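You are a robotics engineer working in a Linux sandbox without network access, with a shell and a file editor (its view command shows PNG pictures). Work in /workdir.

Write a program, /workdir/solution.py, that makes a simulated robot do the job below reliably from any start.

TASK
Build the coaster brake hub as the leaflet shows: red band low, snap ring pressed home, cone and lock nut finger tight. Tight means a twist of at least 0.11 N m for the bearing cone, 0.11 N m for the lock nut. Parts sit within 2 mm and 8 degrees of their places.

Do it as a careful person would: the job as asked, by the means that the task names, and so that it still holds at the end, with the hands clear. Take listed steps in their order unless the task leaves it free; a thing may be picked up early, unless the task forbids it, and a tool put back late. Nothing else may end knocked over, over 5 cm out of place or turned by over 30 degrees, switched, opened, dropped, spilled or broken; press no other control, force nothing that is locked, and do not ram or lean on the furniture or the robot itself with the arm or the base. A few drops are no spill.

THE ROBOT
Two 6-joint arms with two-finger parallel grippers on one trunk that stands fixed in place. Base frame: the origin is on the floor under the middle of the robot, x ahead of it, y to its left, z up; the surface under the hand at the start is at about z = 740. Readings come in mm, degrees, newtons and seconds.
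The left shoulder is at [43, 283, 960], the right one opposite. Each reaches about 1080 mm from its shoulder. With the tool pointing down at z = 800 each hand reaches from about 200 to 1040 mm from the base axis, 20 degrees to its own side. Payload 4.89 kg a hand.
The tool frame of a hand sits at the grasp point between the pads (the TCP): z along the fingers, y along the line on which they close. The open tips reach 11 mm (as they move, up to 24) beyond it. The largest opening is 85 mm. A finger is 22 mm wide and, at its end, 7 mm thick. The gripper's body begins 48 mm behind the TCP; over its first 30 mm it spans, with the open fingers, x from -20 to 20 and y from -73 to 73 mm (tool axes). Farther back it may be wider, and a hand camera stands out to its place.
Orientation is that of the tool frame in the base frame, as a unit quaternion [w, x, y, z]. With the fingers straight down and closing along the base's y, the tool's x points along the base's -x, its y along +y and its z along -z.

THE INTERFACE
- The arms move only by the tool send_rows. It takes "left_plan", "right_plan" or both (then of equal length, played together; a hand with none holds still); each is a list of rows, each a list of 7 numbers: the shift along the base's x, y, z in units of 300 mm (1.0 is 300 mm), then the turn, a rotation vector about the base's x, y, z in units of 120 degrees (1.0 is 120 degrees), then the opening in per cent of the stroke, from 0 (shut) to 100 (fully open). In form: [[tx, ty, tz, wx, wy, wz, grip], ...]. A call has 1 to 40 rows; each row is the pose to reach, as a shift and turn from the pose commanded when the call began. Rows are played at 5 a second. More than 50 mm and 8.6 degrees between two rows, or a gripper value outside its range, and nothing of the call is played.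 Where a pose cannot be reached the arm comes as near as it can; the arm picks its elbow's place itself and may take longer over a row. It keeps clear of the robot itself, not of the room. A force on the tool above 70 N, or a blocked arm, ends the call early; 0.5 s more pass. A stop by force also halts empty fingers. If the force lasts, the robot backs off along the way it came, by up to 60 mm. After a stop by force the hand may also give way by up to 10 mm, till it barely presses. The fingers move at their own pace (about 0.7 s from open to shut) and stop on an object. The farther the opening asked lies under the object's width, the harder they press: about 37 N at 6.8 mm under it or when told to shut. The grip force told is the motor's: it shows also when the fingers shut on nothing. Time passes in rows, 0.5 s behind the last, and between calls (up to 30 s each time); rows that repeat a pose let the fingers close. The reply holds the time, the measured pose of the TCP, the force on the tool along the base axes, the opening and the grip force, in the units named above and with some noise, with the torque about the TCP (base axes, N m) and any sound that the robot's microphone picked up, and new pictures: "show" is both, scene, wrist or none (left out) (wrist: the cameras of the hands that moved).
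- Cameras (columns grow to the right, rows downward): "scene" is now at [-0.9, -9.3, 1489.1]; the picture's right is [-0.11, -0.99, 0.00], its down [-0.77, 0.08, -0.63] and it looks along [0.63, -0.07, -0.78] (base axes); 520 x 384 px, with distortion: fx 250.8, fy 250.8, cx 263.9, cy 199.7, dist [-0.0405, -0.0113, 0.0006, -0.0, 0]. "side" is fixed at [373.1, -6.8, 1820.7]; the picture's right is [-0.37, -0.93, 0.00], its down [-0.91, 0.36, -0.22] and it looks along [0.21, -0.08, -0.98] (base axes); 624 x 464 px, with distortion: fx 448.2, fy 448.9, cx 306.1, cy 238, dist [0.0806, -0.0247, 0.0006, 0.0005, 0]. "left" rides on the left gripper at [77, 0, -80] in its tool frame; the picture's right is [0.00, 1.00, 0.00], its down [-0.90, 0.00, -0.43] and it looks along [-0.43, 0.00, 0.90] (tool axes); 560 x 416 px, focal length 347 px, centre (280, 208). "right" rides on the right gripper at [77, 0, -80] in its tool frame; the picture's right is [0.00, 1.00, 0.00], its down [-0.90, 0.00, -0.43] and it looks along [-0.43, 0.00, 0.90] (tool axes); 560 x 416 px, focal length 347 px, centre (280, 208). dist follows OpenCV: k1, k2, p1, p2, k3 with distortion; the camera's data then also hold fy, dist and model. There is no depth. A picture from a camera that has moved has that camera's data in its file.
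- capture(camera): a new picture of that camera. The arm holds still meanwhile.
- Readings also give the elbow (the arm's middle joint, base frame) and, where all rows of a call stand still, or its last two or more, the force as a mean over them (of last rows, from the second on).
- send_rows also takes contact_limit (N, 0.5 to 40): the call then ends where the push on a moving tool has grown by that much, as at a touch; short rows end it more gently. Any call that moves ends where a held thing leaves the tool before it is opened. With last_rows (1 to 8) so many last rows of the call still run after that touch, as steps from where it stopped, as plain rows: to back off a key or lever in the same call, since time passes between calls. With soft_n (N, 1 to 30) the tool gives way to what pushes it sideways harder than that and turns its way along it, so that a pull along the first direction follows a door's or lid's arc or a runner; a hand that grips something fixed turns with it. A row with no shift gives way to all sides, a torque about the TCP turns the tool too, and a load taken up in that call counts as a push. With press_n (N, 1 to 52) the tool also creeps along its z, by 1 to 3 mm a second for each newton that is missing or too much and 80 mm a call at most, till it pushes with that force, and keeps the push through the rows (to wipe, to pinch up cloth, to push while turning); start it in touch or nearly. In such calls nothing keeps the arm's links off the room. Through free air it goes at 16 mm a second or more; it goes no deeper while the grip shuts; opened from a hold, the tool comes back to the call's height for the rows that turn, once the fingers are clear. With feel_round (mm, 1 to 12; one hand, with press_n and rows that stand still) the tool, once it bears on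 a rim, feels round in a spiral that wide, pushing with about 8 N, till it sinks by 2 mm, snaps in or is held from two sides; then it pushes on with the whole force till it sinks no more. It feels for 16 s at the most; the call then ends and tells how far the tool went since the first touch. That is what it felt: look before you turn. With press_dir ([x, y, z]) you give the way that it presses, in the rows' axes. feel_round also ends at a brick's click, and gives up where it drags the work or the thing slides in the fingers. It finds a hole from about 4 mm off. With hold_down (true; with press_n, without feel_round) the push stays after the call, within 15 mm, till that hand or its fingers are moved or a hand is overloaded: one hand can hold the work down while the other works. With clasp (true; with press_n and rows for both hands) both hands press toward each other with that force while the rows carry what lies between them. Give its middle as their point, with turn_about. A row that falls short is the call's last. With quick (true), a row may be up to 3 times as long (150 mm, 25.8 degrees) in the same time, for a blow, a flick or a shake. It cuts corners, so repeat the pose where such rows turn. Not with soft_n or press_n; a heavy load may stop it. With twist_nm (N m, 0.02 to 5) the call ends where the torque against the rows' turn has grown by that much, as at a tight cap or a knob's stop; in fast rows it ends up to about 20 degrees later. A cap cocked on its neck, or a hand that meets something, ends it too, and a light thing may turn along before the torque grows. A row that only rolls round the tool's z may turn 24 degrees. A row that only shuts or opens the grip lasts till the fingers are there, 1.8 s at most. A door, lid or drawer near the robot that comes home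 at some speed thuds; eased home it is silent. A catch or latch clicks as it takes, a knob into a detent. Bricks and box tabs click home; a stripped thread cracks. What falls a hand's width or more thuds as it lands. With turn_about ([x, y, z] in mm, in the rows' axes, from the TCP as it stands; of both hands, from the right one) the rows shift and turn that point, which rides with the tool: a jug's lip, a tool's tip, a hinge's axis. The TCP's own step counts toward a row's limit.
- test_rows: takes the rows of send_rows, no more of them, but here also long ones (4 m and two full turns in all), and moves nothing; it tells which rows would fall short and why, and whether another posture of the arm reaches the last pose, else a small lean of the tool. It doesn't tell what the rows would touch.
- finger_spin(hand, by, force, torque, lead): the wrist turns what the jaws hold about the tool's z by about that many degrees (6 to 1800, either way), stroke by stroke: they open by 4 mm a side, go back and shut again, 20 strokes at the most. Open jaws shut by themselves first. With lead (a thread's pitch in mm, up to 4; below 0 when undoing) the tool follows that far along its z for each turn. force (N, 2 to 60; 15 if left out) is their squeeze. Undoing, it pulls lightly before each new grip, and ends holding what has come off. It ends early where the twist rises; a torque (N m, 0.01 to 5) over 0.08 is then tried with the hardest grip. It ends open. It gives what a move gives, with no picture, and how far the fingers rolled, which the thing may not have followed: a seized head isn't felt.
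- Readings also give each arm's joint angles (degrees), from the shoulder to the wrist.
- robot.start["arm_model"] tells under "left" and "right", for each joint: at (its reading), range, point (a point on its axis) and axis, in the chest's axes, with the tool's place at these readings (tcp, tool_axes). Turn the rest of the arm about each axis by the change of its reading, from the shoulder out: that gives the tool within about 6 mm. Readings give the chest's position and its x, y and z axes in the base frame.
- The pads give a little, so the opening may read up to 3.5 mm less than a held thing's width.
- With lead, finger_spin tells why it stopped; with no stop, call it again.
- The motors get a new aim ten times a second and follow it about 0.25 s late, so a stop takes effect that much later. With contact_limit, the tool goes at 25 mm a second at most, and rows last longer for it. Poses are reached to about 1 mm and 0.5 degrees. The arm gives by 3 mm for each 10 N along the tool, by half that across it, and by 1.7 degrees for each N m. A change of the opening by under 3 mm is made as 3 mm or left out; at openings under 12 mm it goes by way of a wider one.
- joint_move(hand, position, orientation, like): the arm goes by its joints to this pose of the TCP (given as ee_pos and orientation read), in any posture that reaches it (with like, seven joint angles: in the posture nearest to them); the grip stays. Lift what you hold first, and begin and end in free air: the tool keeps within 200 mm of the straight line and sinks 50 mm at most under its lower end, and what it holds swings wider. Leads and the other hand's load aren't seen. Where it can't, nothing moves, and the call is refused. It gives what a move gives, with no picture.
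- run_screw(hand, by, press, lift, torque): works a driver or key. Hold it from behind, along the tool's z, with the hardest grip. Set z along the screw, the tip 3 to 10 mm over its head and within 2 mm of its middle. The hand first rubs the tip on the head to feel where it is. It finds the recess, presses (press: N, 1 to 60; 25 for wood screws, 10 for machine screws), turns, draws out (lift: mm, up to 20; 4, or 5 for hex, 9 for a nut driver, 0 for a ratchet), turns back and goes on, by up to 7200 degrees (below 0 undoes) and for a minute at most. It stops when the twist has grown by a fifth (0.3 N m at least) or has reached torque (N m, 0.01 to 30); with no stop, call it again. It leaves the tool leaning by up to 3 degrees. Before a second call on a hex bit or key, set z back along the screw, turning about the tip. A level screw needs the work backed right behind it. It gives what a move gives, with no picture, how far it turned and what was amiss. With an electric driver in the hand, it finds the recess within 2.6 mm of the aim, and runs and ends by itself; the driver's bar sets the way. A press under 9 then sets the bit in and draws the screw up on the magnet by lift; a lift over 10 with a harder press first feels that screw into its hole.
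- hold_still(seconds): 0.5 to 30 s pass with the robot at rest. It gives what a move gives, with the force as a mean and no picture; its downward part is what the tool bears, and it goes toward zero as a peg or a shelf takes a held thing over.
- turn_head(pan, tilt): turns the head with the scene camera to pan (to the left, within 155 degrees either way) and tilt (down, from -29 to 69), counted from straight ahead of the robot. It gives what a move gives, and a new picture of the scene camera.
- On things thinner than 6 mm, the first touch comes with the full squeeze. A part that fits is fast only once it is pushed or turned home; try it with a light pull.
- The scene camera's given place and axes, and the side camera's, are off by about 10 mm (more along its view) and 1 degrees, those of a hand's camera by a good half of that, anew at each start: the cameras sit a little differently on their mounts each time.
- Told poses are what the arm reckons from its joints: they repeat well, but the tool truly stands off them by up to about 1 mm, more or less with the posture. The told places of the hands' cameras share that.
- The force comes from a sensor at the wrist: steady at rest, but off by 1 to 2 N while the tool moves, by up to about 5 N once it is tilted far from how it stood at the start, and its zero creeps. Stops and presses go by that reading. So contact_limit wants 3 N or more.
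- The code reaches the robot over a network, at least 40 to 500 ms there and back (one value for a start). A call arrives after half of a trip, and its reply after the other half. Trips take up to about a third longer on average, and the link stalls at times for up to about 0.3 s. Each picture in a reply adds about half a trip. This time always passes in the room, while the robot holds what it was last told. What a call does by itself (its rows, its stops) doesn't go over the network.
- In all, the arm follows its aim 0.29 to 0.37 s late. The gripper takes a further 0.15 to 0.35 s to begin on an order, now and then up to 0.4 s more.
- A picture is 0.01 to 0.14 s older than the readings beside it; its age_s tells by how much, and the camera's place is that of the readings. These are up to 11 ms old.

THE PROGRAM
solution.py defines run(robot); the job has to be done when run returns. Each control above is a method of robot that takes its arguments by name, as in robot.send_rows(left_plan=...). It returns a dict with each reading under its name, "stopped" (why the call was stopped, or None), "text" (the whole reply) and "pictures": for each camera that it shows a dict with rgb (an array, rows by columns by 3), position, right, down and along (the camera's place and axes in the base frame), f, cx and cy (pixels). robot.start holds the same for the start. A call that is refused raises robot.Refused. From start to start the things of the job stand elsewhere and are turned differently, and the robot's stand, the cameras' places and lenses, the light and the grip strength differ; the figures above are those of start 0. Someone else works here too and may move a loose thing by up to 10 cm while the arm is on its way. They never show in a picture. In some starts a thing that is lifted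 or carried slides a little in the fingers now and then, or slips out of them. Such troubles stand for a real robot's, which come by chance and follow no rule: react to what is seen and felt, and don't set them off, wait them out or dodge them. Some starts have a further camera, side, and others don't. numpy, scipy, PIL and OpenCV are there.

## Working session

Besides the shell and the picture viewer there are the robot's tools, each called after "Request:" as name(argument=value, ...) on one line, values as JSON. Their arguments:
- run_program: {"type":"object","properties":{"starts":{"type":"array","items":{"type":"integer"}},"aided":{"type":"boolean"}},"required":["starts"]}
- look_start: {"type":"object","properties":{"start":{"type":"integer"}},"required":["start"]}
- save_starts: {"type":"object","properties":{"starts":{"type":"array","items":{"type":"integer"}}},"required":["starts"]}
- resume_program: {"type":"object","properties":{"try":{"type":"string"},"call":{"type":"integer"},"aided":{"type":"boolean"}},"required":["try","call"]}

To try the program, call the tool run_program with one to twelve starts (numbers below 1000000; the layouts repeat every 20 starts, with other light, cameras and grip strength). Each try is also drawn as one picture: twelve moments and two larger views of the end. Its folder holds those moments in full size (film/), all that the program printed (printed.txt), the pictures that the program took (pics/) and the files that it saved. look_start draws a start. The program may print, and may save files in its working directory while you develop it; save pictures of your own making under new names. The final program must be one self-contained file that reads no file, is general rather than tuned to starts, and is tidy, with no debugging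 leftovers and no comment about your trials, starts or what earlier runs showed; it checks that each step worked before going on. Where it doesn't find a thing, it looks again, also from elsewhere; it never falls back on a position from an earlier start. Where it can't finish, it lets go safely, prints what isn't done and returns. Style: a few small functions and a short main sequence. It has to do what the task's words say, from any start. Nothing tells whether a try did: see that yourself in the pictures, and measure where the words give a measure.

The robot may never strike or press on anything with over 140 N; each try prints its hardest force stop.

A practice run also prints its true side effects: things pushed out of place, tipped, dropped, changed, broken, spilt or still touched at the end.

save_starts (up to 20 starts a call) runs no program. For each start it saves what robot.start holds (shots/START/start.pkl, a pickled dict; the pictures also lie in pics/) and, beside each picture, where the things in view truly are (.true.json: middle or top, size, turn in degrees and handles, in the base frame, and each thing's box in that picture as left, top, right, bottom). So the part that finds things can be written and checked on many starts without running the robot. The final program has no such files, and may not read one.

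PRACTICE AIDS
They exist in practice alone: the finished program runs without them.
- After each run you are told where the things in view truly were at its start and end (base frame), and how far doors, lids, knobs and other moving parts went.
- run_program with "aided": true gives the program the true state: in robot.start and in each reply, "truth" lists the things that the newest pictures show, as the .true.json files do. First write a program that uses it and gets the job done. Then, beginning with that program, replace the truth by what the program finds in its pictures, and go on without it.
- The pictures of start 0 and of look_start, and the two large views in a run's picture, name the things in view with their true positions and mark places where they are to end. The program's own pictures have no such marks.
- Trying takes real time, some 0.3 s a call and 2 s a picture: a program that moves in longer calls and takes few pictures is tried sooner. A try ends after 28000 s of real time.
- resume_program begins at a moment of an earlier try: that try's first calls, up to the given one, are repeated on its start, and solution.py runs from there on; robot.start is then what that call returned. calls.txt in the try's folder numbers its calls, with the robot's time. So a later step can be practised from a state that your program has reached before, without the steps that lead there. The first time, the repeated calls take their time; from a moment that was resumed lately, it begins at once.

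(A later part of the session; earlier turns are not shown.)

```bash
cd /workdir && ls src runs && wc -l src/*.py && cat build.py
```

```text
runs:
002_start1
003_start0
004_start0
005_start0
006_start0
007_start0
008_start0
008_start1
008_start2
008_start3
008_start4
008_start5
008_start6
008_start7
008_start8
008_start9
009_start0
010_start0
011_start0
012_start0
013_start0
014_start0
015_start0
016_start0
017_start0
018_start0
019_start0
020_start0
021_start20
021_start21
021_start22
021_start23
021_start24
021_start25
021_start26
021_start27
021_start28
021_start29
021_start30
021_start31
022_start32
022_start33
022_start34
022_start35
022_start36
022_start37
022_start38
022_start39

src:
a_geometry.py
b_kit.py
c_arm.py
d_vision.py
e_find.py
f_plan.py
g_bench.py
h_job.py
  190 src/a_geometry.py
   82 src/b_kit.py
  221 src/c_arm.py
  190 src/d_vision.py
  199 src/e_find.py
   72 src/f_plan.py
  230 src/g_bench.py
  207 src/h_job.py
 1391 total
"""python3 build.py -> final (lines ending in #dev dropped); build.py dev [extra.py] -> with logging"""
import sys,glob
src=''.join(open(f).read() for f in sorted(glob.glob('/workdir/src/*.py'))).rstrip()+'\n'
open('/workdir/core.py','w').write(src+open('/workdir/dev.py').read())
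if len(sys.argv)>1: src+=open('/workdir/dev.py').read()+''.join(open(f).read() for f in sys.argv[2:])
else: src=''.join(l for l in src.splitlines(True) if not l.rstrip().endswith('#dev'))
open('/workdir/solution.py','w').write(src)
compile(src,'solution.py','exec')
```

```bash
cd /workdir && cat src/a_geometry.py src/b_kit.py
```

```text
"""Builds the coaster brake hub of the leaflet. Lengths are in mm, angles in degrees, poses are 4 x 4 matrices."""
import copy
import functools
import itertools

import cv2
import numpy as np
from scipy.optimize import least_squares
from scipy.spatial.transform import Rotation

TABLE = 740.0
X, Y, Z = np.eye(3)


class Failed(Exception):
    """A step did not work."""


# ---------------------------------------------------------------- geometry

def unit(v):
    return v / (np.linalg.norm(v, axis=-1, keepdims=True) + 1e-12)


def pose(at=(0, 0, 0), axes=np.eye(3)):
    T = np.eye(4)
    T[:3, :3], T[:3, 3] = axes, at
    return T


def turn(rotvec, about=(0, 0, 0)):
    R = Rotation.from_rotvec(np.array(rotvec, float), degrees=True).as_matrix()
    return pose(np.asarray(about) - R @ about, R)


def rotvec(T):
    return Rotation.from_matrix(T[..., :3, :3]).as_rotvec(degrees=True)


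def inv(T):
    return pose(-T[:3, :3].T @ T[:3, 3], T[:3, :3].T)


def apply(T, points):
    return np.asarray(points, float) @ T[:3, :3].T + T[:3, 3]


def shifted(T, by):
    return pose(T[:3, 3] + by, T[:3, :3])


def angle(a, b):
    return np.degrees(np.arccos(np.clip(np.sum(unit(a) * unit(b), -1), -1, 1)))


def swing(a, b):
    """The smallest turn that takes direction a to direction b."""
    axis = np.cross(a, b)
    return turn(unit(axis if axis.any() else np.cross(a, [0.6, 0.8, 0.1])) * angle(a, b))


def heading(v):
    return np.degrees(np.arctan2(v[1], v[0]))


def wrap(degrees, period=360):
    return (degrees + period / 2) % period - period / 2


def polar(radius, degrees):
    a = np.radians(degrees)
    return np.stack([radius * np.cos(a), radius * np.sin(a)], -1)


def circle(radius, at=(0, 0)):
    return polar(radius, np.arange(0, 360, 6.0)) + at


def rectangle(x0, x1, y0, y1):
    return np.array([[x0, y0], [x1, y0], [x1, y1], [x0, y1]], float)


class Layer:
    """An outline (anticlockwise, or a radius) with an optional hole, drawn up from z0 to z1."""

    def __init__(self, z0, z1, outline, hole=None):
        self.z0, self.z1 = z0, z1
        self.loops = [circle(o) if np.isscalar(o) else np.array(o, float) for o in (outline, hole) if o is not None]
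        self.loops[1:] = [loop[::-1] for loop in self.loops[1:]]
        self.low, high = self.loops[0].min(0) - 2, self.loops[0].max(0) + 2
        self.cell = max(0.15, (high - self.low).max() / 500)
        mask = np.zeros(np.ceil((high - self.low) / self.cell).astype(int)[::-1] + 1, np.uint8)
        cv2.fillPoly(mask, [np.int32((loop - self.low) / self.cell * 16) for loop in self.loops], 1, shift=4)
        outside, inside = (cv2.distanceTransform(m, cv2.DIST_L2, cv2.DIST_MASK_PRECISE) for m in (1 - mask, mask))
        self.field = (outside - np.maximum(inside - 1, 0)) * self.cell

    def distance(self, p):
        u, v = (p[..., 0] - self.low[0]) / self.cell, (p[..., 1] - self.low[1]) / self.cell
        i, j = np.clip(u, 0, self.field.shape[1] - 1), np.clip(v, 0, self.field.shape[0] - 1)
        flat = self.field[(j + 0.5).astype(int), (i + 0.5).astype(int)]
        beyond = np.hypot(u - i, v - j) * self.cell
        flat = np.where(beyond > 0, np.hypot(beyond + 2, np.maximum(flat - 2, 0)), flat)
        tall = np.maximum(self.z0 - p[..., 2], p[..., 2] - self.z1)
        return np.hypot(np.maximum(flat, 0), np.maximum(tall, 0)) + np.minimum(np.maximum(flat, tall), 0)


class Shape:
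    """A solid made of layers, with sample points along its creases and along painted loops (outline, height)."""

    def __init__(self, *layers, spacing=2.0, painted=()):
        self.layers, self.spacing = [Layer(*layer) for layer in layers], spacing
        points, tangents = ([self.along(loop, z)[k] for loop, z in painted] for k in (0, 1))
        for layer in self.layers:
            for loop, z in itertools.product(layer.loops, (layer.z0, layer.z1)):
                p, t = self.along(loop, z)
                out = np.cross(t, Z)
                solid = sum(self.distance(p + 0.45 * (a * out + b * Z)) < 0 for a in (-1, 1) for b in (-1, 1))
                points.append(p[solid % 2 == 1])
                tangents.append(t[solid % 2 == 1])
        self.points, self.tangents = np.concatenate(points), np.concatenate(tangents)
        self.low, self.high = self.points.min(0), self.points.max(0)
        self.middle = (self.low + self.high) / 2
        self.radius = np.linalg.norm(self.points - self.middle, axis=1).max()

    def along(self, loop, z):
        closed = np.c_[np.r_[loop, loop[:1]], np.full(len(loop) + 1, z)]
        steps = np.diff(closed, axis=0)
        ends = np.r_[0, np.cumsum(np.linalg.norm(steps, axis=1))]
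        count = max(20, int(ends[-1] / self.spacing))
        s = (np.arange(count) + 0.5) * ends[-1] / count
        k, t = np.searchsorted(ends, s) - 1, unit(steps)
        return closed[k] + t[k] * (s - ends[k])[:, None], t[k]

    def distance(self, p):
        return np.minimum.reduce([layer.distance(p) for layer in self.layers])

    def edges(self, eye):
        """Points and tangents of the creases, and of the walls' outlines as seen from the eye."""
        points, tangents = [self.points], [self.tangents]
        for layer in self.layers:
            count = max(1, int((layer.z1 - layer.z0) / self.spacing))
            heights = layer.z0 + (np.arange(count) + 0.5) * (layer.z1 - layer.z0) / count
            for loop in layer.loops:
                step, to_eye = np.roll(loop, -1, 0) - loop, eye[:2] - loop
                facing = step[:, 1] * to_eye[:, 0] > step[:, 0] * to_eye[:, 1]
                for corner in loop[facing != np.roll(facing, 1)]:
                    points.append(np.c_[np.tile(corner, (count, 1)), heights])
                    tangents.append(np.tile(Z, (count, 1)))
        return np.concatenate(points), np.concatenate(tangents)


class Body:
    """A shape at a pose."""

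    def __init__(self, kind, T, shape=None):
        self.kind, self.T, self.shape = kind, T, shape or SHAPES[kind]

    @property
    def middle(self):
        return apply(self.T, self.shape.middle)

    def distance(self, points):
        return self.shape.distance(apply(inv(self.T), points))

    def hides(self, points, eye):
        """Which of the points this body hides from the eye."""
        start = apply(inv(self.T), points)
        ray = apply(inv(self.T), eye) - start
        length = np.linalg.norm(ray, axis=1)
        ray = ray / length[:, None] + 1e-9
        a, b = (self.shape.low - start) / ray, (self.shape.high - start) / ray
        first, last = np.maximum(np.minimum(a, b).max(1), 0.6), np.minimum(np.maximum(a, b).min(1), length)
        hit = last > first
        if hit.any():
            t = first[hit, None] + (last - first)[hit, None] * np.linspace(0, 1, 32) ** 1.3
            hit[hit] = self.shape.distance(start[hit, None] + ray[hit, None] * t[..., None]).min(1) < -0.25
        return hit

    def paint(self, mask, project, above=-1e9):
        """Fills in the body's silhouette, leaving out the layers that end below the given height of its own."""
        for layer in self.shape.layers:
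            if layer.z1 > above:
                faces = [[np.int32(np.clip(project(apply(self.T, np.c_[loop, np.full(len(loop), z)])), -3e3, 3e3) * 16)
                          for loop in layer.loops] for z in (layer.z0, layer.z1)]
                for face in faces:
                    cv2.fillPoly(mask, face, 1, shift=4)
                for a, b in zip(*faces):
                    for quad in np.stack([a, np.roll(a, 1, 0), np.roll(b, 1, 0), b], 1):
                        cv2.fillConvexPoly(mask, quad, 1, shift=4)
        return mask

# ---------------------------------------------------------------- the kit

def notched(radius, depth, width):
    """A round outline that steps in by depth at three places."""
    half, inner = (np.degrees(np.arcsin(width / 2 / r)) for r in (radius, radius - depth))
    return np.concatenate([np.r_[polar(radius - depth, np.array([a - inner, a + inner])),
                                 polar(radius, np.linspace(a + half, a + 120 - half, 18))] for a in (0, 120, 240)])


def toothed():
    tooth = ((31.0, -1.6), (31.0, 1.6), (26.8, 5.4), (25.5, 10.0), (25.5, 15.7), (26.8, 20.3))
    return np.array([polar(r, a + k) for k in np.arange(14) * 360 / 14 for r, a in tooth])


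SHOE_ARC = np.linspace(-75, 75, 26)
ARM_OUTLINE = [(15, -12.7), (88, -7), (94, 0), (88, 7), (15, 12.7)]
SHAPES = {
    "fixture": Shape((0, 6, rectangle(-60, 60, -35, 35)), (6, 30, rectangle(-22, 22, -18, 18)), (30, 34, 22),
                     (30, 34, ARM_OUTLINE, circle(3, (82.5, 0))), (34, 43.5, 13.5), (43.5, 56, 11), (56, 155.3, 4.75),
                     *[(6, 7.5, circle(5, (x, y))) for x in (-47.5, 47.5) for y in (-23, 23)], spacing=3),
    "ring board": Shape((0, 12, rectangle(-127.5, 127.5, -122.5, 122.5)), spacing=8),
    "parts board": Shape((0, 12, rectangle(-110, 110, -122.5, 122.5)), (12, 22, circle(7.5, (-75, -2.5))),
                         *[(12, 28, circle(4.2, at)) for at in ((-52, 83), (-75, -87.5), (-5, -87.5), (65, -87.5))], spacing=8),
    "leaflet": Shape((-210, 210, [(0, 0), (165, 0), (152, 264)]), spacing=10),
    "large dust cover": Shape((0, 4, 26, 14.3)),
    "large ball ring": Shape((0, 6, 15, 14), (2.4, 3.6, 19.8, 14)),
    "clutch spring": Shape((0, 14, 7.5, 5.9), spacing=1.5),
    "brake shoe": Shape((0, 26, np.r_[polar(16.5, SHOE_ARC), polar(11.5, SHOE_ARC[::-1])]), spacing=1.5),
    "clutch cone": Shape((0, 4, 11, 8.85), (4, 24, 15.3, 8.85)),
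    "hub shell": Shape((0, 4, 23.4, 20.5), (4, 9, 23.4, 17), (9, 11.5, 29, 17), (11.5, 58.5, 21.5, 17), (58.5, 61, 29, 17),
                       (61, 66, 23.4, 17), (66, 70, 23.4, 20.5), spacing=3, painted=[(circle(21.5), z) for z in (22, 28)]),
    "driver": Shape((0, 16, 8.2, 5.5), (16, 20, 10.8, 5.5), (20, 26.7, 13, 5.5), (26.7, 29.5, 20.5, 5.5),
                    (29.5, 37, notched(17.1, 2.4, 6.8), 5.5), (37, 40, notched(17.1, 2.4, 6.8), 12.2)),
    "small dust cover": Shape((0, 3, 24, 17.7)),
    "hub sprocket": Shape((0, 3, toothed(), notched(17.6, 2.6, 5))),
    "snap ring": Shape((0, 3.5, 21, 17.5)),
    "small ball ring": Shape((0, 5, 7.8, 7), (2, 3, 11.5, 7), spacing=1.5),
    "bearing cone": Shape((0, 11, 12, 5.15), spacing=1.5),
    "lock nut": Shape((0, 8, polar(10.97, np.arange(0, 360, 60.0)), 5.15), spacing=1.5),
}


# The lines along which the pads may bear on a part: the width there, the line's x, and its lowest and highest z.
GRIPS = {
    "large dust cover": [(52, 0, 0, 4)],
    "large ball ring": [(40, 0, 2, 6)],
    "clutch spring": [(16, 0, 0, 14)],
    "brake shoe": [(32, 4.3, 0, 26)],
    "clutch cone": [(31, 0, 5, 24)],
    "hub shell": [(47, 0, 61, 70), (43, 0, 15, 55)],
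    "driver": [(34, 0, 30, 39)],
    "small dust cover": [(48, 0, 0, 3)],
    "hub sprocket": [(61, 0, 0, 3)],
    "snap ring": [(42, 0, 0, 3.5)],
    "small ball ring": [(23, 0, 1.5, 5)],
    "bearing cone": [(24, 0, 0, 11)],
    "lock nut": [(19, 0, 0, 8)],
}
SPINS = {"brake shoe": [0], "hub sprocket": np.arange(14) * 360 / 14, "lock nut": np.arange(0, 360, 60)}

ONE_WAY = ("clutch cone", "hub shell", "driver")
LEANING = 15
LYING = {"clutch spring": [90], "brake shoe": [90], "clutch cone": [90, 180], "hub shell": [90, 180], "driver": [65, 180],
         "bearing cone": [90], "lock nut": [90]}
GROUND = ("ring board", "parts board", "fixture")
METALS = {"brake shoe": "copper", "clutch spring": "brass", "driver": "brass", "snap ring": "brass"}
# Per material: middles and spreads of log(red / green), log(blue / green) and log(green), all against the table's paint.
COLOURS = {
    "table": [((0, 0, 0), (0.035, 0.03, 0.35)), ((-0.04, -0.02, -0.7), (0.05, 0.05, 0.35)), ((0.13, -0.02, 0.1), (0.1, 0.03, 0.25))],
    "wood": [((0.29, -0.1, 0.3), (0.035, 0.035, 0.3)), ((0.33, -0.18, -0.25), (0.04, 0.06, 0.3))],
    "steel": [((0.16, 0.19, -0.2), (0.05, 0.07, 0.8)), ((0.06, 0.1, -1.7), (0.12, 0.14, 0.45)), ((0.65, 0.08, -0.4), (0.25, 0.08, 0.5))],
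    "brass": [((0.35, -0.58, -0.1), (0.07, 0.22, 0.6))],
    "copper": [((0.6, -0.37, -0.5), (0.11, 0.17, 0.55))],
}
# The parts that have a seat on a board, and where that is in the board's frame.
SEATS = {
    "ring board": [("hub sprocket", (87.5, 12.5, 24)), ("large dust cover", (87.5, -82.5, 22)), ("small dust cover", (-87.5, 7.5, 22)),
                   ("large ball ring", (-2.5, -82.5, 22)), ("large ball ring", (2.5, 87.5, 22)), ("small ball ring", (-2.5, 7.5, 22)),
                   ("snap ring", (-87.5, -82.5, 22))],
    "parts board": [("lock nut", (65, -87.5, 18))],
}
```

```bash
cd /workdir && cat src/c_arm.py src/f_plan.py
```

```text
# ---------------------------------------------------------------- the arms

DOWN = pose(axes=np.diag([-1.0, 1.0, -1.0]))
CAMERA = pose((77, 0, -80), np.array([[0, 1, 0], [-0.9025, 0, -0.4307], [-0.4307, 0, 0.9025]]).T)


def hand_pose(at, yaw, pitch=0.0):
    """The fingers point down; a positive pitch lifts them toward the yaw's direction, the camera trailing."""
    return pose(at) @ turn(yaw * Z) @ turn(-pitch * Y) @ DOWN


def tip_reach(width):
    """How far the finger tips lie beyond the TCP."""
    return np.sqrt(57.15 ** 2 - (width / 2 - 5) ** 2) - 32.6


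def hand_balls(width):
    """Balls (x, y, z, radius) that fill the hand, in the tool frame."""
    def fill(a, b, half, radius):
        line = np.linspace(a, b, int(np.hypot(*np.subtract(a, b)) / max(radius, 3)) + 2)
        return [(x, y, z, radius) for x in np.linspace(-half, half, int(2 * half / max(radius, 4.5)) + 1) for y, z in line]

    y, tip = width / 2, tip_reach(width)
    knuckle = (56 + 0.12 * width, -60 - 0.24 * width)
    finger = np.array(fill((y + 3.5, tip - 3.5), (y + 3.5, tip - 34), 7.5, 3.5) + fill((y + 0.5, tip - 0.5), (y + 6.5, tip - 0.5), 10, 0.5)
                      + fill((y + 9, tip - 10), (y + 9, tip - 36), 5, 4) + fill((y + 7.5, tip - 43), (y + 25, tip - 49), 9, 7)
                      + fill((y + 11, tip - 56), (13, -78), 13, 7) + fill((y + 25, tip - 50), knuckle, 11, 8)
                      + fill(knuckle, (30, -88), 9, 10))
    palm = fill((-20, -58), (20, -58), 11, 10) + fill((-30, -80), (30, -80), 0, 20)
    wrist = [(0, 0, z, 40) for z in range(-128, -280, -25)] + [(x, y, -105, 12) for x, y in polar(26, np.arange(0, 360, 30))]
    camera = [(83, y, -97, 18) for y in (-4, 4)] + [(x, 0, -139 + x / 2, 8) for x in (45, 55, 65)]
    return np.r_[finger, finger * [1, -1, 1, 1], palm, wrist, camera]


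def clearance(points, radii, bodies, limit=40.0):
    """The least gap between balls (the last axis of points counts them) and the table and bodies."""
    gap = np.minimum(points[..., 2] - TABLE - radii, limit)
    for body in bodies:
        near = np.linalg.norm(points - body.middle, axis=-1) - body.shape.radius - radii < gap
        if near.any():
            gap[near] = np.minimum(gap[near], body.distance(points[near]) - np.broadcast_to(radii, gap.shape)[near])
    return gap.min(-1)


class Arm:
    def __init__(self, robot, side):
        self.robot, self.side, self.sign = robot, side, 1 if side == "left" else -1
        self.mount, self.bias, self.table_tint = np.zeros(6), np.zeros(3), None
        self.read(robot.start)
        self.aim, self.opening, self.astray, self.held = self.T, 85.0, False, None

    def read(self, reply):
        w, x, y, z = reply[self.side + "_orientation"]
        self.T = pose(self.bias + reply[self.side + "_ee_pos"], Rotation.from_quat([x, y, z, w]).as_matrix())
        self.force = np.array(reply.get(self.side + "_mean force", reply[self.side + "_contact_force"]))
        self.width = reply[self.side + "_width"]
        self.reply = reply
        return reply

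    def posture(self, T):
        """For a stack of tool poses: the room left to the joints' limits, the last joint's angle, and balls along the links."""
        def dot(a, b):
            return np.sum(a * b, -1)

        base, tool = np.array([60, 420 * self.sign, 960]), T[:, :3, 2]
        wrist = T[:, :3, 3] - 242 * tool - base
        bearing = np.arctan2(wrist[:, 1], wrist[:, 0]) + self.sign * np.arcsin(134 / np.maximum(np.hypot(*wrist.T[:2]), 134))
        out = np.c_[np.cos(bearing), np.sin(bearing), 0 * bearing]
        across = np.cross(Z, out)
        link = unit(np.cross(tool, across))
        joint = wrist - 100 * link
        x, z = dot(joint, out), joint[:, 2]
        bend = np.arccos(np.clip((x * x + z * z - 425 ** 2 - 392 ** 2) / (2 * 425 * 392), -1, 1))
        shoulder = np.arctan2(x, z) - np.arctan2(392 * np.sin(bend), 425 + 392 * np.cos(bend))
        nod = np.degrees(shoulder + bend + np.arctan2(link[:, 2], dot(link, out)))
        roll = np.degrees(np.arctan2(dot(np.cross(link, T[:, :3, 0]), tool), -dot(T[:, :3, 0], link)))
        room = np.minimum.reduce([np.degrees(bend) - 14, 155 - np.degrees(bend), 215 - nod, nod + 20,
                                  68 - abs(angle(tool, across) - 90), 168 - abs(roll)])
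        elbow = 425 * (np.sin(shoulder)[:, None] * out + np.cos(shoulder)[:, None] * Z)
        inward = -self.sign * across
        forearm_end = joint - 127 * inward
        lines = ((elbow + 7 * inward, forearm_end, 9), (forearm_end - 20 * inward, joint, 4), (joint - 20 * link, wrist, 4))
        return room, roll, base + np.concatenate([np.linspace(a, b, n, axis=1) for a, b, n in lines], 1)

    def balls(self, T, width, held=None):
        """Centres and radii of the balls that fill the arm, the hand and what it holds, for a stack of poses."""
        hand = hand_balls(width)
        if held is not None:
            hand = np.r_[hand, np.pad(apply(held.T, held.shape.points[::3]), ((0, 0), (0, 1)))]
        links = self.posture(T)[2]
        points = hand[:, :3] @ T[:, :3, :3].transpose(0, 2, 1) + T[:, None, :3, 3]
        return np.concatenate([points, links], 1), np.r_[hand[:, 3], np.full(links.shape[1], 50.0)]

    def room(self, poses, bodies, width=None, held=None):
        """The clearance at each pose; far below zero where the arm cannot take it."""
        T = np.array(poses).reshape(-1, 4, 4)
        joints, _, links = self.posture(T)
        camera = T[:, :3, :3] @ [83, 0, -97] + T[:, :3, 3]
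        fine = (joints > 0) & (np.linalg.norm(links[:, :13] - camera[:, None], axis=-1).min(1) > 90)
        gaps = np.full(len(T), -99.0)
        for part in np.array_split(np.flatnonzero(fine), fine.sum() // 200 + 1) if fine.any() else ():
            gaps[part] = clearance(*self.balls(T[part], self.opening if width is None else width, held), bodies)
        return gaps

    def between(self, A, B, step=45.0, turn_step=8.0):
        """Poses from A (left out) to B, rolling the way that the last joint allows."""
        lean = [swing(-Z, T[:3, 2]) for T in (A, B)]
        yaw = [heading(-(inv(s) @ T)[:3, 0]) for s, T in zip(lean, (A, B))]
        roll = self.posture(np.array([A, B]))[1]
        spin = roll[1] - roll[0] + wrap(yaw[1] - yaw[0] - roll[1] + roll[0])
        lean = [rotvec(s) for s in lean]
        count = int(max(np.linalg.norm(B[:3, 3] - A[:3, 3]) / step, 1.15 * np.hypot(spin, np.linalg.norm(lean[1] - lean[0])) / turn_step)) + 1
        return [pose(A[:3, 3] * (1 - s) + B[:3, 3] * s) @ turn(lean[0] * (1 - s) + lean[1] * s) @ hand_pose((0, 0, 0), yaw[0] + s * spin)
                for s in np.arange(1, count + 1) / count]

    def play(self, poses, **options):
        """Sends the poses as rows. Returns why the arm stopped early, or None."""
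        for first in range(0, len(poses), 40):
            part = poses[first:first + 40]
            rows = [[*((T[:3, 3] - self.aim[:3, 3]) / 300).tolist(), *(rotvec(T @ inv(self.aim)) / 120).tolist(), self.opening / 0.85]
                    for T in part]
            reply = self.read(self.robot.send_rows(**{self.side + "_plan": rows}, **options))
            self.aim = part[-1]
            if reply["stopped"] or "press_n" in options:
                self.aim, self.astray = self.T, True
            if reply["stopped"]:
                return reply["stopped"]
        return None

    def line(self, goal, step=45.0, rest=1, **options):
        return self.play(self.between(self.aim, goal, step) + [goal] * rest, **options)

    def go(self, goal, step=45.0):
        """A straight move through free air, corrected until the arm is there."""
        for _ in range(3):
            self.check(self.line(goal, step, rest=2))
            if self.arrived():
                return
        raise Failed("the %s arm does not reach its goal" % self.side)

    def check(self, stopped):
        if stopped:
            raise Failed("the %s arm was stopped: %s" % (self.side, stopped))

    def arrived(self):
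        """After a free move: brings the reckoned aim in line with the readings."""
        shift, spin = self.T[:3, 3] - self.aim[:3, 3], rotvec(self.T @ inv(self.aim))
        there = np.linalg.norm(shift) < (0.7 if self.astray else 1.6) and np.linalg.norm(spin) < (0.25 if self.astray else 0.5)
        if not there:
            self.aim = self.T
        self.astray = False
        return there

    def clear(self, A, B, bodies, need):
        """Whether the straight way from A to B keeps the gap that need asks for at each of its poses."""
        path = np.array(self.between(A, B, 12, 6))
        smooth = np.abs(np.diff(self.posture(path)[1])).max(initial=0) < 40
        return smooth and (self.room(path, bodies, held=self.held) >= need(path[:, :3, 3])).all()

    def route(self, goal, bodies):
        """Waypoints of a clear way to the goal, or None."""
        def ways_out(T, gap):
            """Per height: waypoints from T straight up, or first back along the tool, then maybe toward open ground."""
            inward = (np.array([520, 170 * self.sign, 0]) - T[:3, 3]) * [1, 1, 0]
            for back, pull in ((0, 0), (50, 0), (0, 0.3), (50, 0.6)):
                first = shifted(T, -back * T[:3, 2])
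                way = [T, first, shifted(first, pull * inward + max(height - first[2, 3], 0) * Z)]
                if all(self.clear(A, B, bodies, lambda at: gap) for A, B in zip(way, way[1:])):
                    yield [T] + [B for A, B in zip(way, way[1:]) if np.linalg.norm(A - B) > 1]

        def need(at):
            return np.minimum.reduce([np.minimum(gap + 0.15 * np.linalg.norm(at - T[:3, 3], axis=1), 14) for T, gap in ends])

        ends = [(T, min(0.75 * gap - 0.7, 12)) for T, gap in zip((self.aim, goal), self.room([self.aim, goal], bodies, held=self.held))]
        if ends[1][1] < -0.7:
            return None
        for height in (0, 830, 880, 930, 980, 1040, 1100):
            for out, back in itertools.product(*(itertools.islice(ways_out(*end), 2 + 2 * (height > 950)) for end in ends)):
                if self.clear(out[-1], back[-1], bodies, need):
                    return out[1:] + back[::-1]
        return None

    def travel(self, goal, bodies):
        stops = self.route(goal, bodies)
        if stops is None:
            raise Failed("the %s arm finds no clear way" % self.side)
        self.check(self.play([T for A, B in zip([self.aim] + stops, stops) for T in self.between(A, B) + [B]] + [goal]))
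        if not self.arrived():
            self.go(goal)

    def settle(self, goal):
        """Brings the tool closer over the goal than a plain move does."""
        for _ in range(6):
            miss = (self.T - goal)[:3, 3] * [1, 1, 0]
            if np.linalg.norm(miss) < 0.35:
                break
            self.check(self.line(shifted(self.aim, -0.7 * miss)))
        note('   settle', _, (self.T - goal)[:3, 3])  #dev

    def sink(self, height, step=4.0, push=8):
        """Goes straight down to the height, or till it touches. Returns how far above that height it is."""
        stopped = self.line(shifted(self.aim, (height - self.T[2, 3]) * Z), step, contact_limit=push)
        if stopped and "left the tool" in stopped:
            self.check(stopped)
        note('   sink', (stopped or '')[30:70], '%.1f' % (self.T[2, 3] - height), self.force)  #dev
        return self.T[2, 3] - height

    def rise(self, by, step=12.0):
        """Goes straight up with empty fingers."""
        goal = shifted(self.aim, by * Z)
        if self.line(goal, step):
            self.go(goal, step)

    def grip(self, opening):
        self.opening = float(np.clip(opening, 0, 85))
        self.play([self.aim] * 3)

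    def photo(self):
        return View(self.robot.capture(camera=self.side)["pictures"][self.side], self)



# ---------------------------------------------------------------- grasps

PITCHES = np.array([14, 28, 42, 52, 64, 77, 90, 135])


class Grasp:
    """A tool pose in a part's frame, the jaws closing along the part's y."""

    def __init__(self, T, width, pitch, side, merit):
        self.T, self.width, self.pitch, self.side, self.merit = T, width, pitch, side, merit


@functools.lru_cache(None)
def grasps(kind):
    """The grasps in which only the pads meet the part, the firmest first."""
    found = []
    for (width, x, low, high), pitch, side, depth in itertools.product(
            GRIPS[kind], np.r_[0, PITCHES, -PITCHES], (0, 4, -4, 7.5, -7.5), (1.5, 2.5, 3.5, 5, 7, 10, 14)):
        tip, hand = tip_reach(width), hand_balls(width + 3)
        for z, yaw in itertools.product({high - 1.5, min(high - 1.5, (low + high) / 2)}, (0, 180) if x else (0,)):
            T = hand_pose((x, 0, z), yaw, pitch) @ pose((side, 0, depth - tip))
            line = apply(inv(T), np.linspace((x, 0, low), (x, 0, high), 40))
            margin = np.minimum(11 - abs(line[:, 0]), tip - line[:, 2])
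            covered = np.mean(margin > 0.8) * (high - low)
            if covered > 1.9 and (SHAPES[kind].distance(apply(T, hand[:, :3])) - hand[:, 3]).min() > 0.7:
                firm = min(covered / min(high - low, 12), 1) + min(margin.max(), 4.5) / 4.5
                found.append(Grasp(T, width, pitch, side, firm - abs(pitch) / 45 - 0.3 * (pitch > 0) - 0.005 * depth))
    return sorted(found, key=lambda grasp: -grasp.merit)


def rate(arm, poses, bodies, width, enough):
    """Up to 2 for tool poses with enough room, also on the way up, and an easy posture; far below zero for impossible ones."""
    skew = abs(poses[:, 2, 1])
    room = np.where((skew < min(skew.min() + 0.03, 0.3)) & (poses[:, 2, 2] < -0.15), 40.0, 0)
    for height in (0, 15, 45):
        fine = room > 0.3
        if fine.any():
            room[fine] = np.minimum(room[fine], arm.room(pose(height * Z) @ poses[fine], bodies, width))
    joints, roll, _ = arm.posture(poses)
    ease = np.minimum(joints, 30) / 60 + 0.5 - abs(roll) / 500 - np.maximum(-arm.sign * poses[:, 1, 3], 0) / 800
    return np.where(room > 0.3, np.minimum(room / enough, 1) + ease - 8 * skew, -99)


class Way:
    """How an arm is to carry a part: the grasp, the part's pose in the tool frame, and its poses at the start and the goal."""

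    def __init__(self, arm, grasp, held, start, goal):
        self.arm, self.grasp, self.held, self.start, self.goal = arm, grasp, held, start, goal


def plan(arms, part, goals, bodies, allowed=lambda grasp: True):
    """The best way to carry the part to one of the goals, or None."""
    spins = np.array([turn(a * Z) for a in SPINS.get(part.kind, np.arange(0, 360, 15))])
    starts = [part.T]
    if part.kind not in ONE_WAY and part.T[2, 2] < 0.5:
        starts.append(part.T @ turn(180 * X, part.shape.middle))
    if len(spins) == 24 and part.T[2, 2] < 0.999:
        starts = [T @ turn(heading(T[2, :2]) * Z) for T in starts]
    best, top = None, -50
    for grasp in filter(allowed, grasps(part.kind)):
        if grasp.merit + 4 < top + 0.15:
            break
        for arm, start in itertools.product(arms, starts):
            at_start = grasp.merit + rate(arm, start @ spins @ grasp.T, bodies, grasp.width + 9, 4)
            for k in np.argsort(-at_start)[:2]:
                if at_start[k] + 2 > top:
                    merit = at_start[k] + rate(arm, np.array(goals) @ spins[k] @ grasp.T, bodies, grasp.width + 2, 1.5)
                    if merit.max() > top:
                        top, best = merit.max(), Way(arm, grasp, inv(spins[k] @ grasp.T), start, goals[merit.argmax()])
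    return best
```

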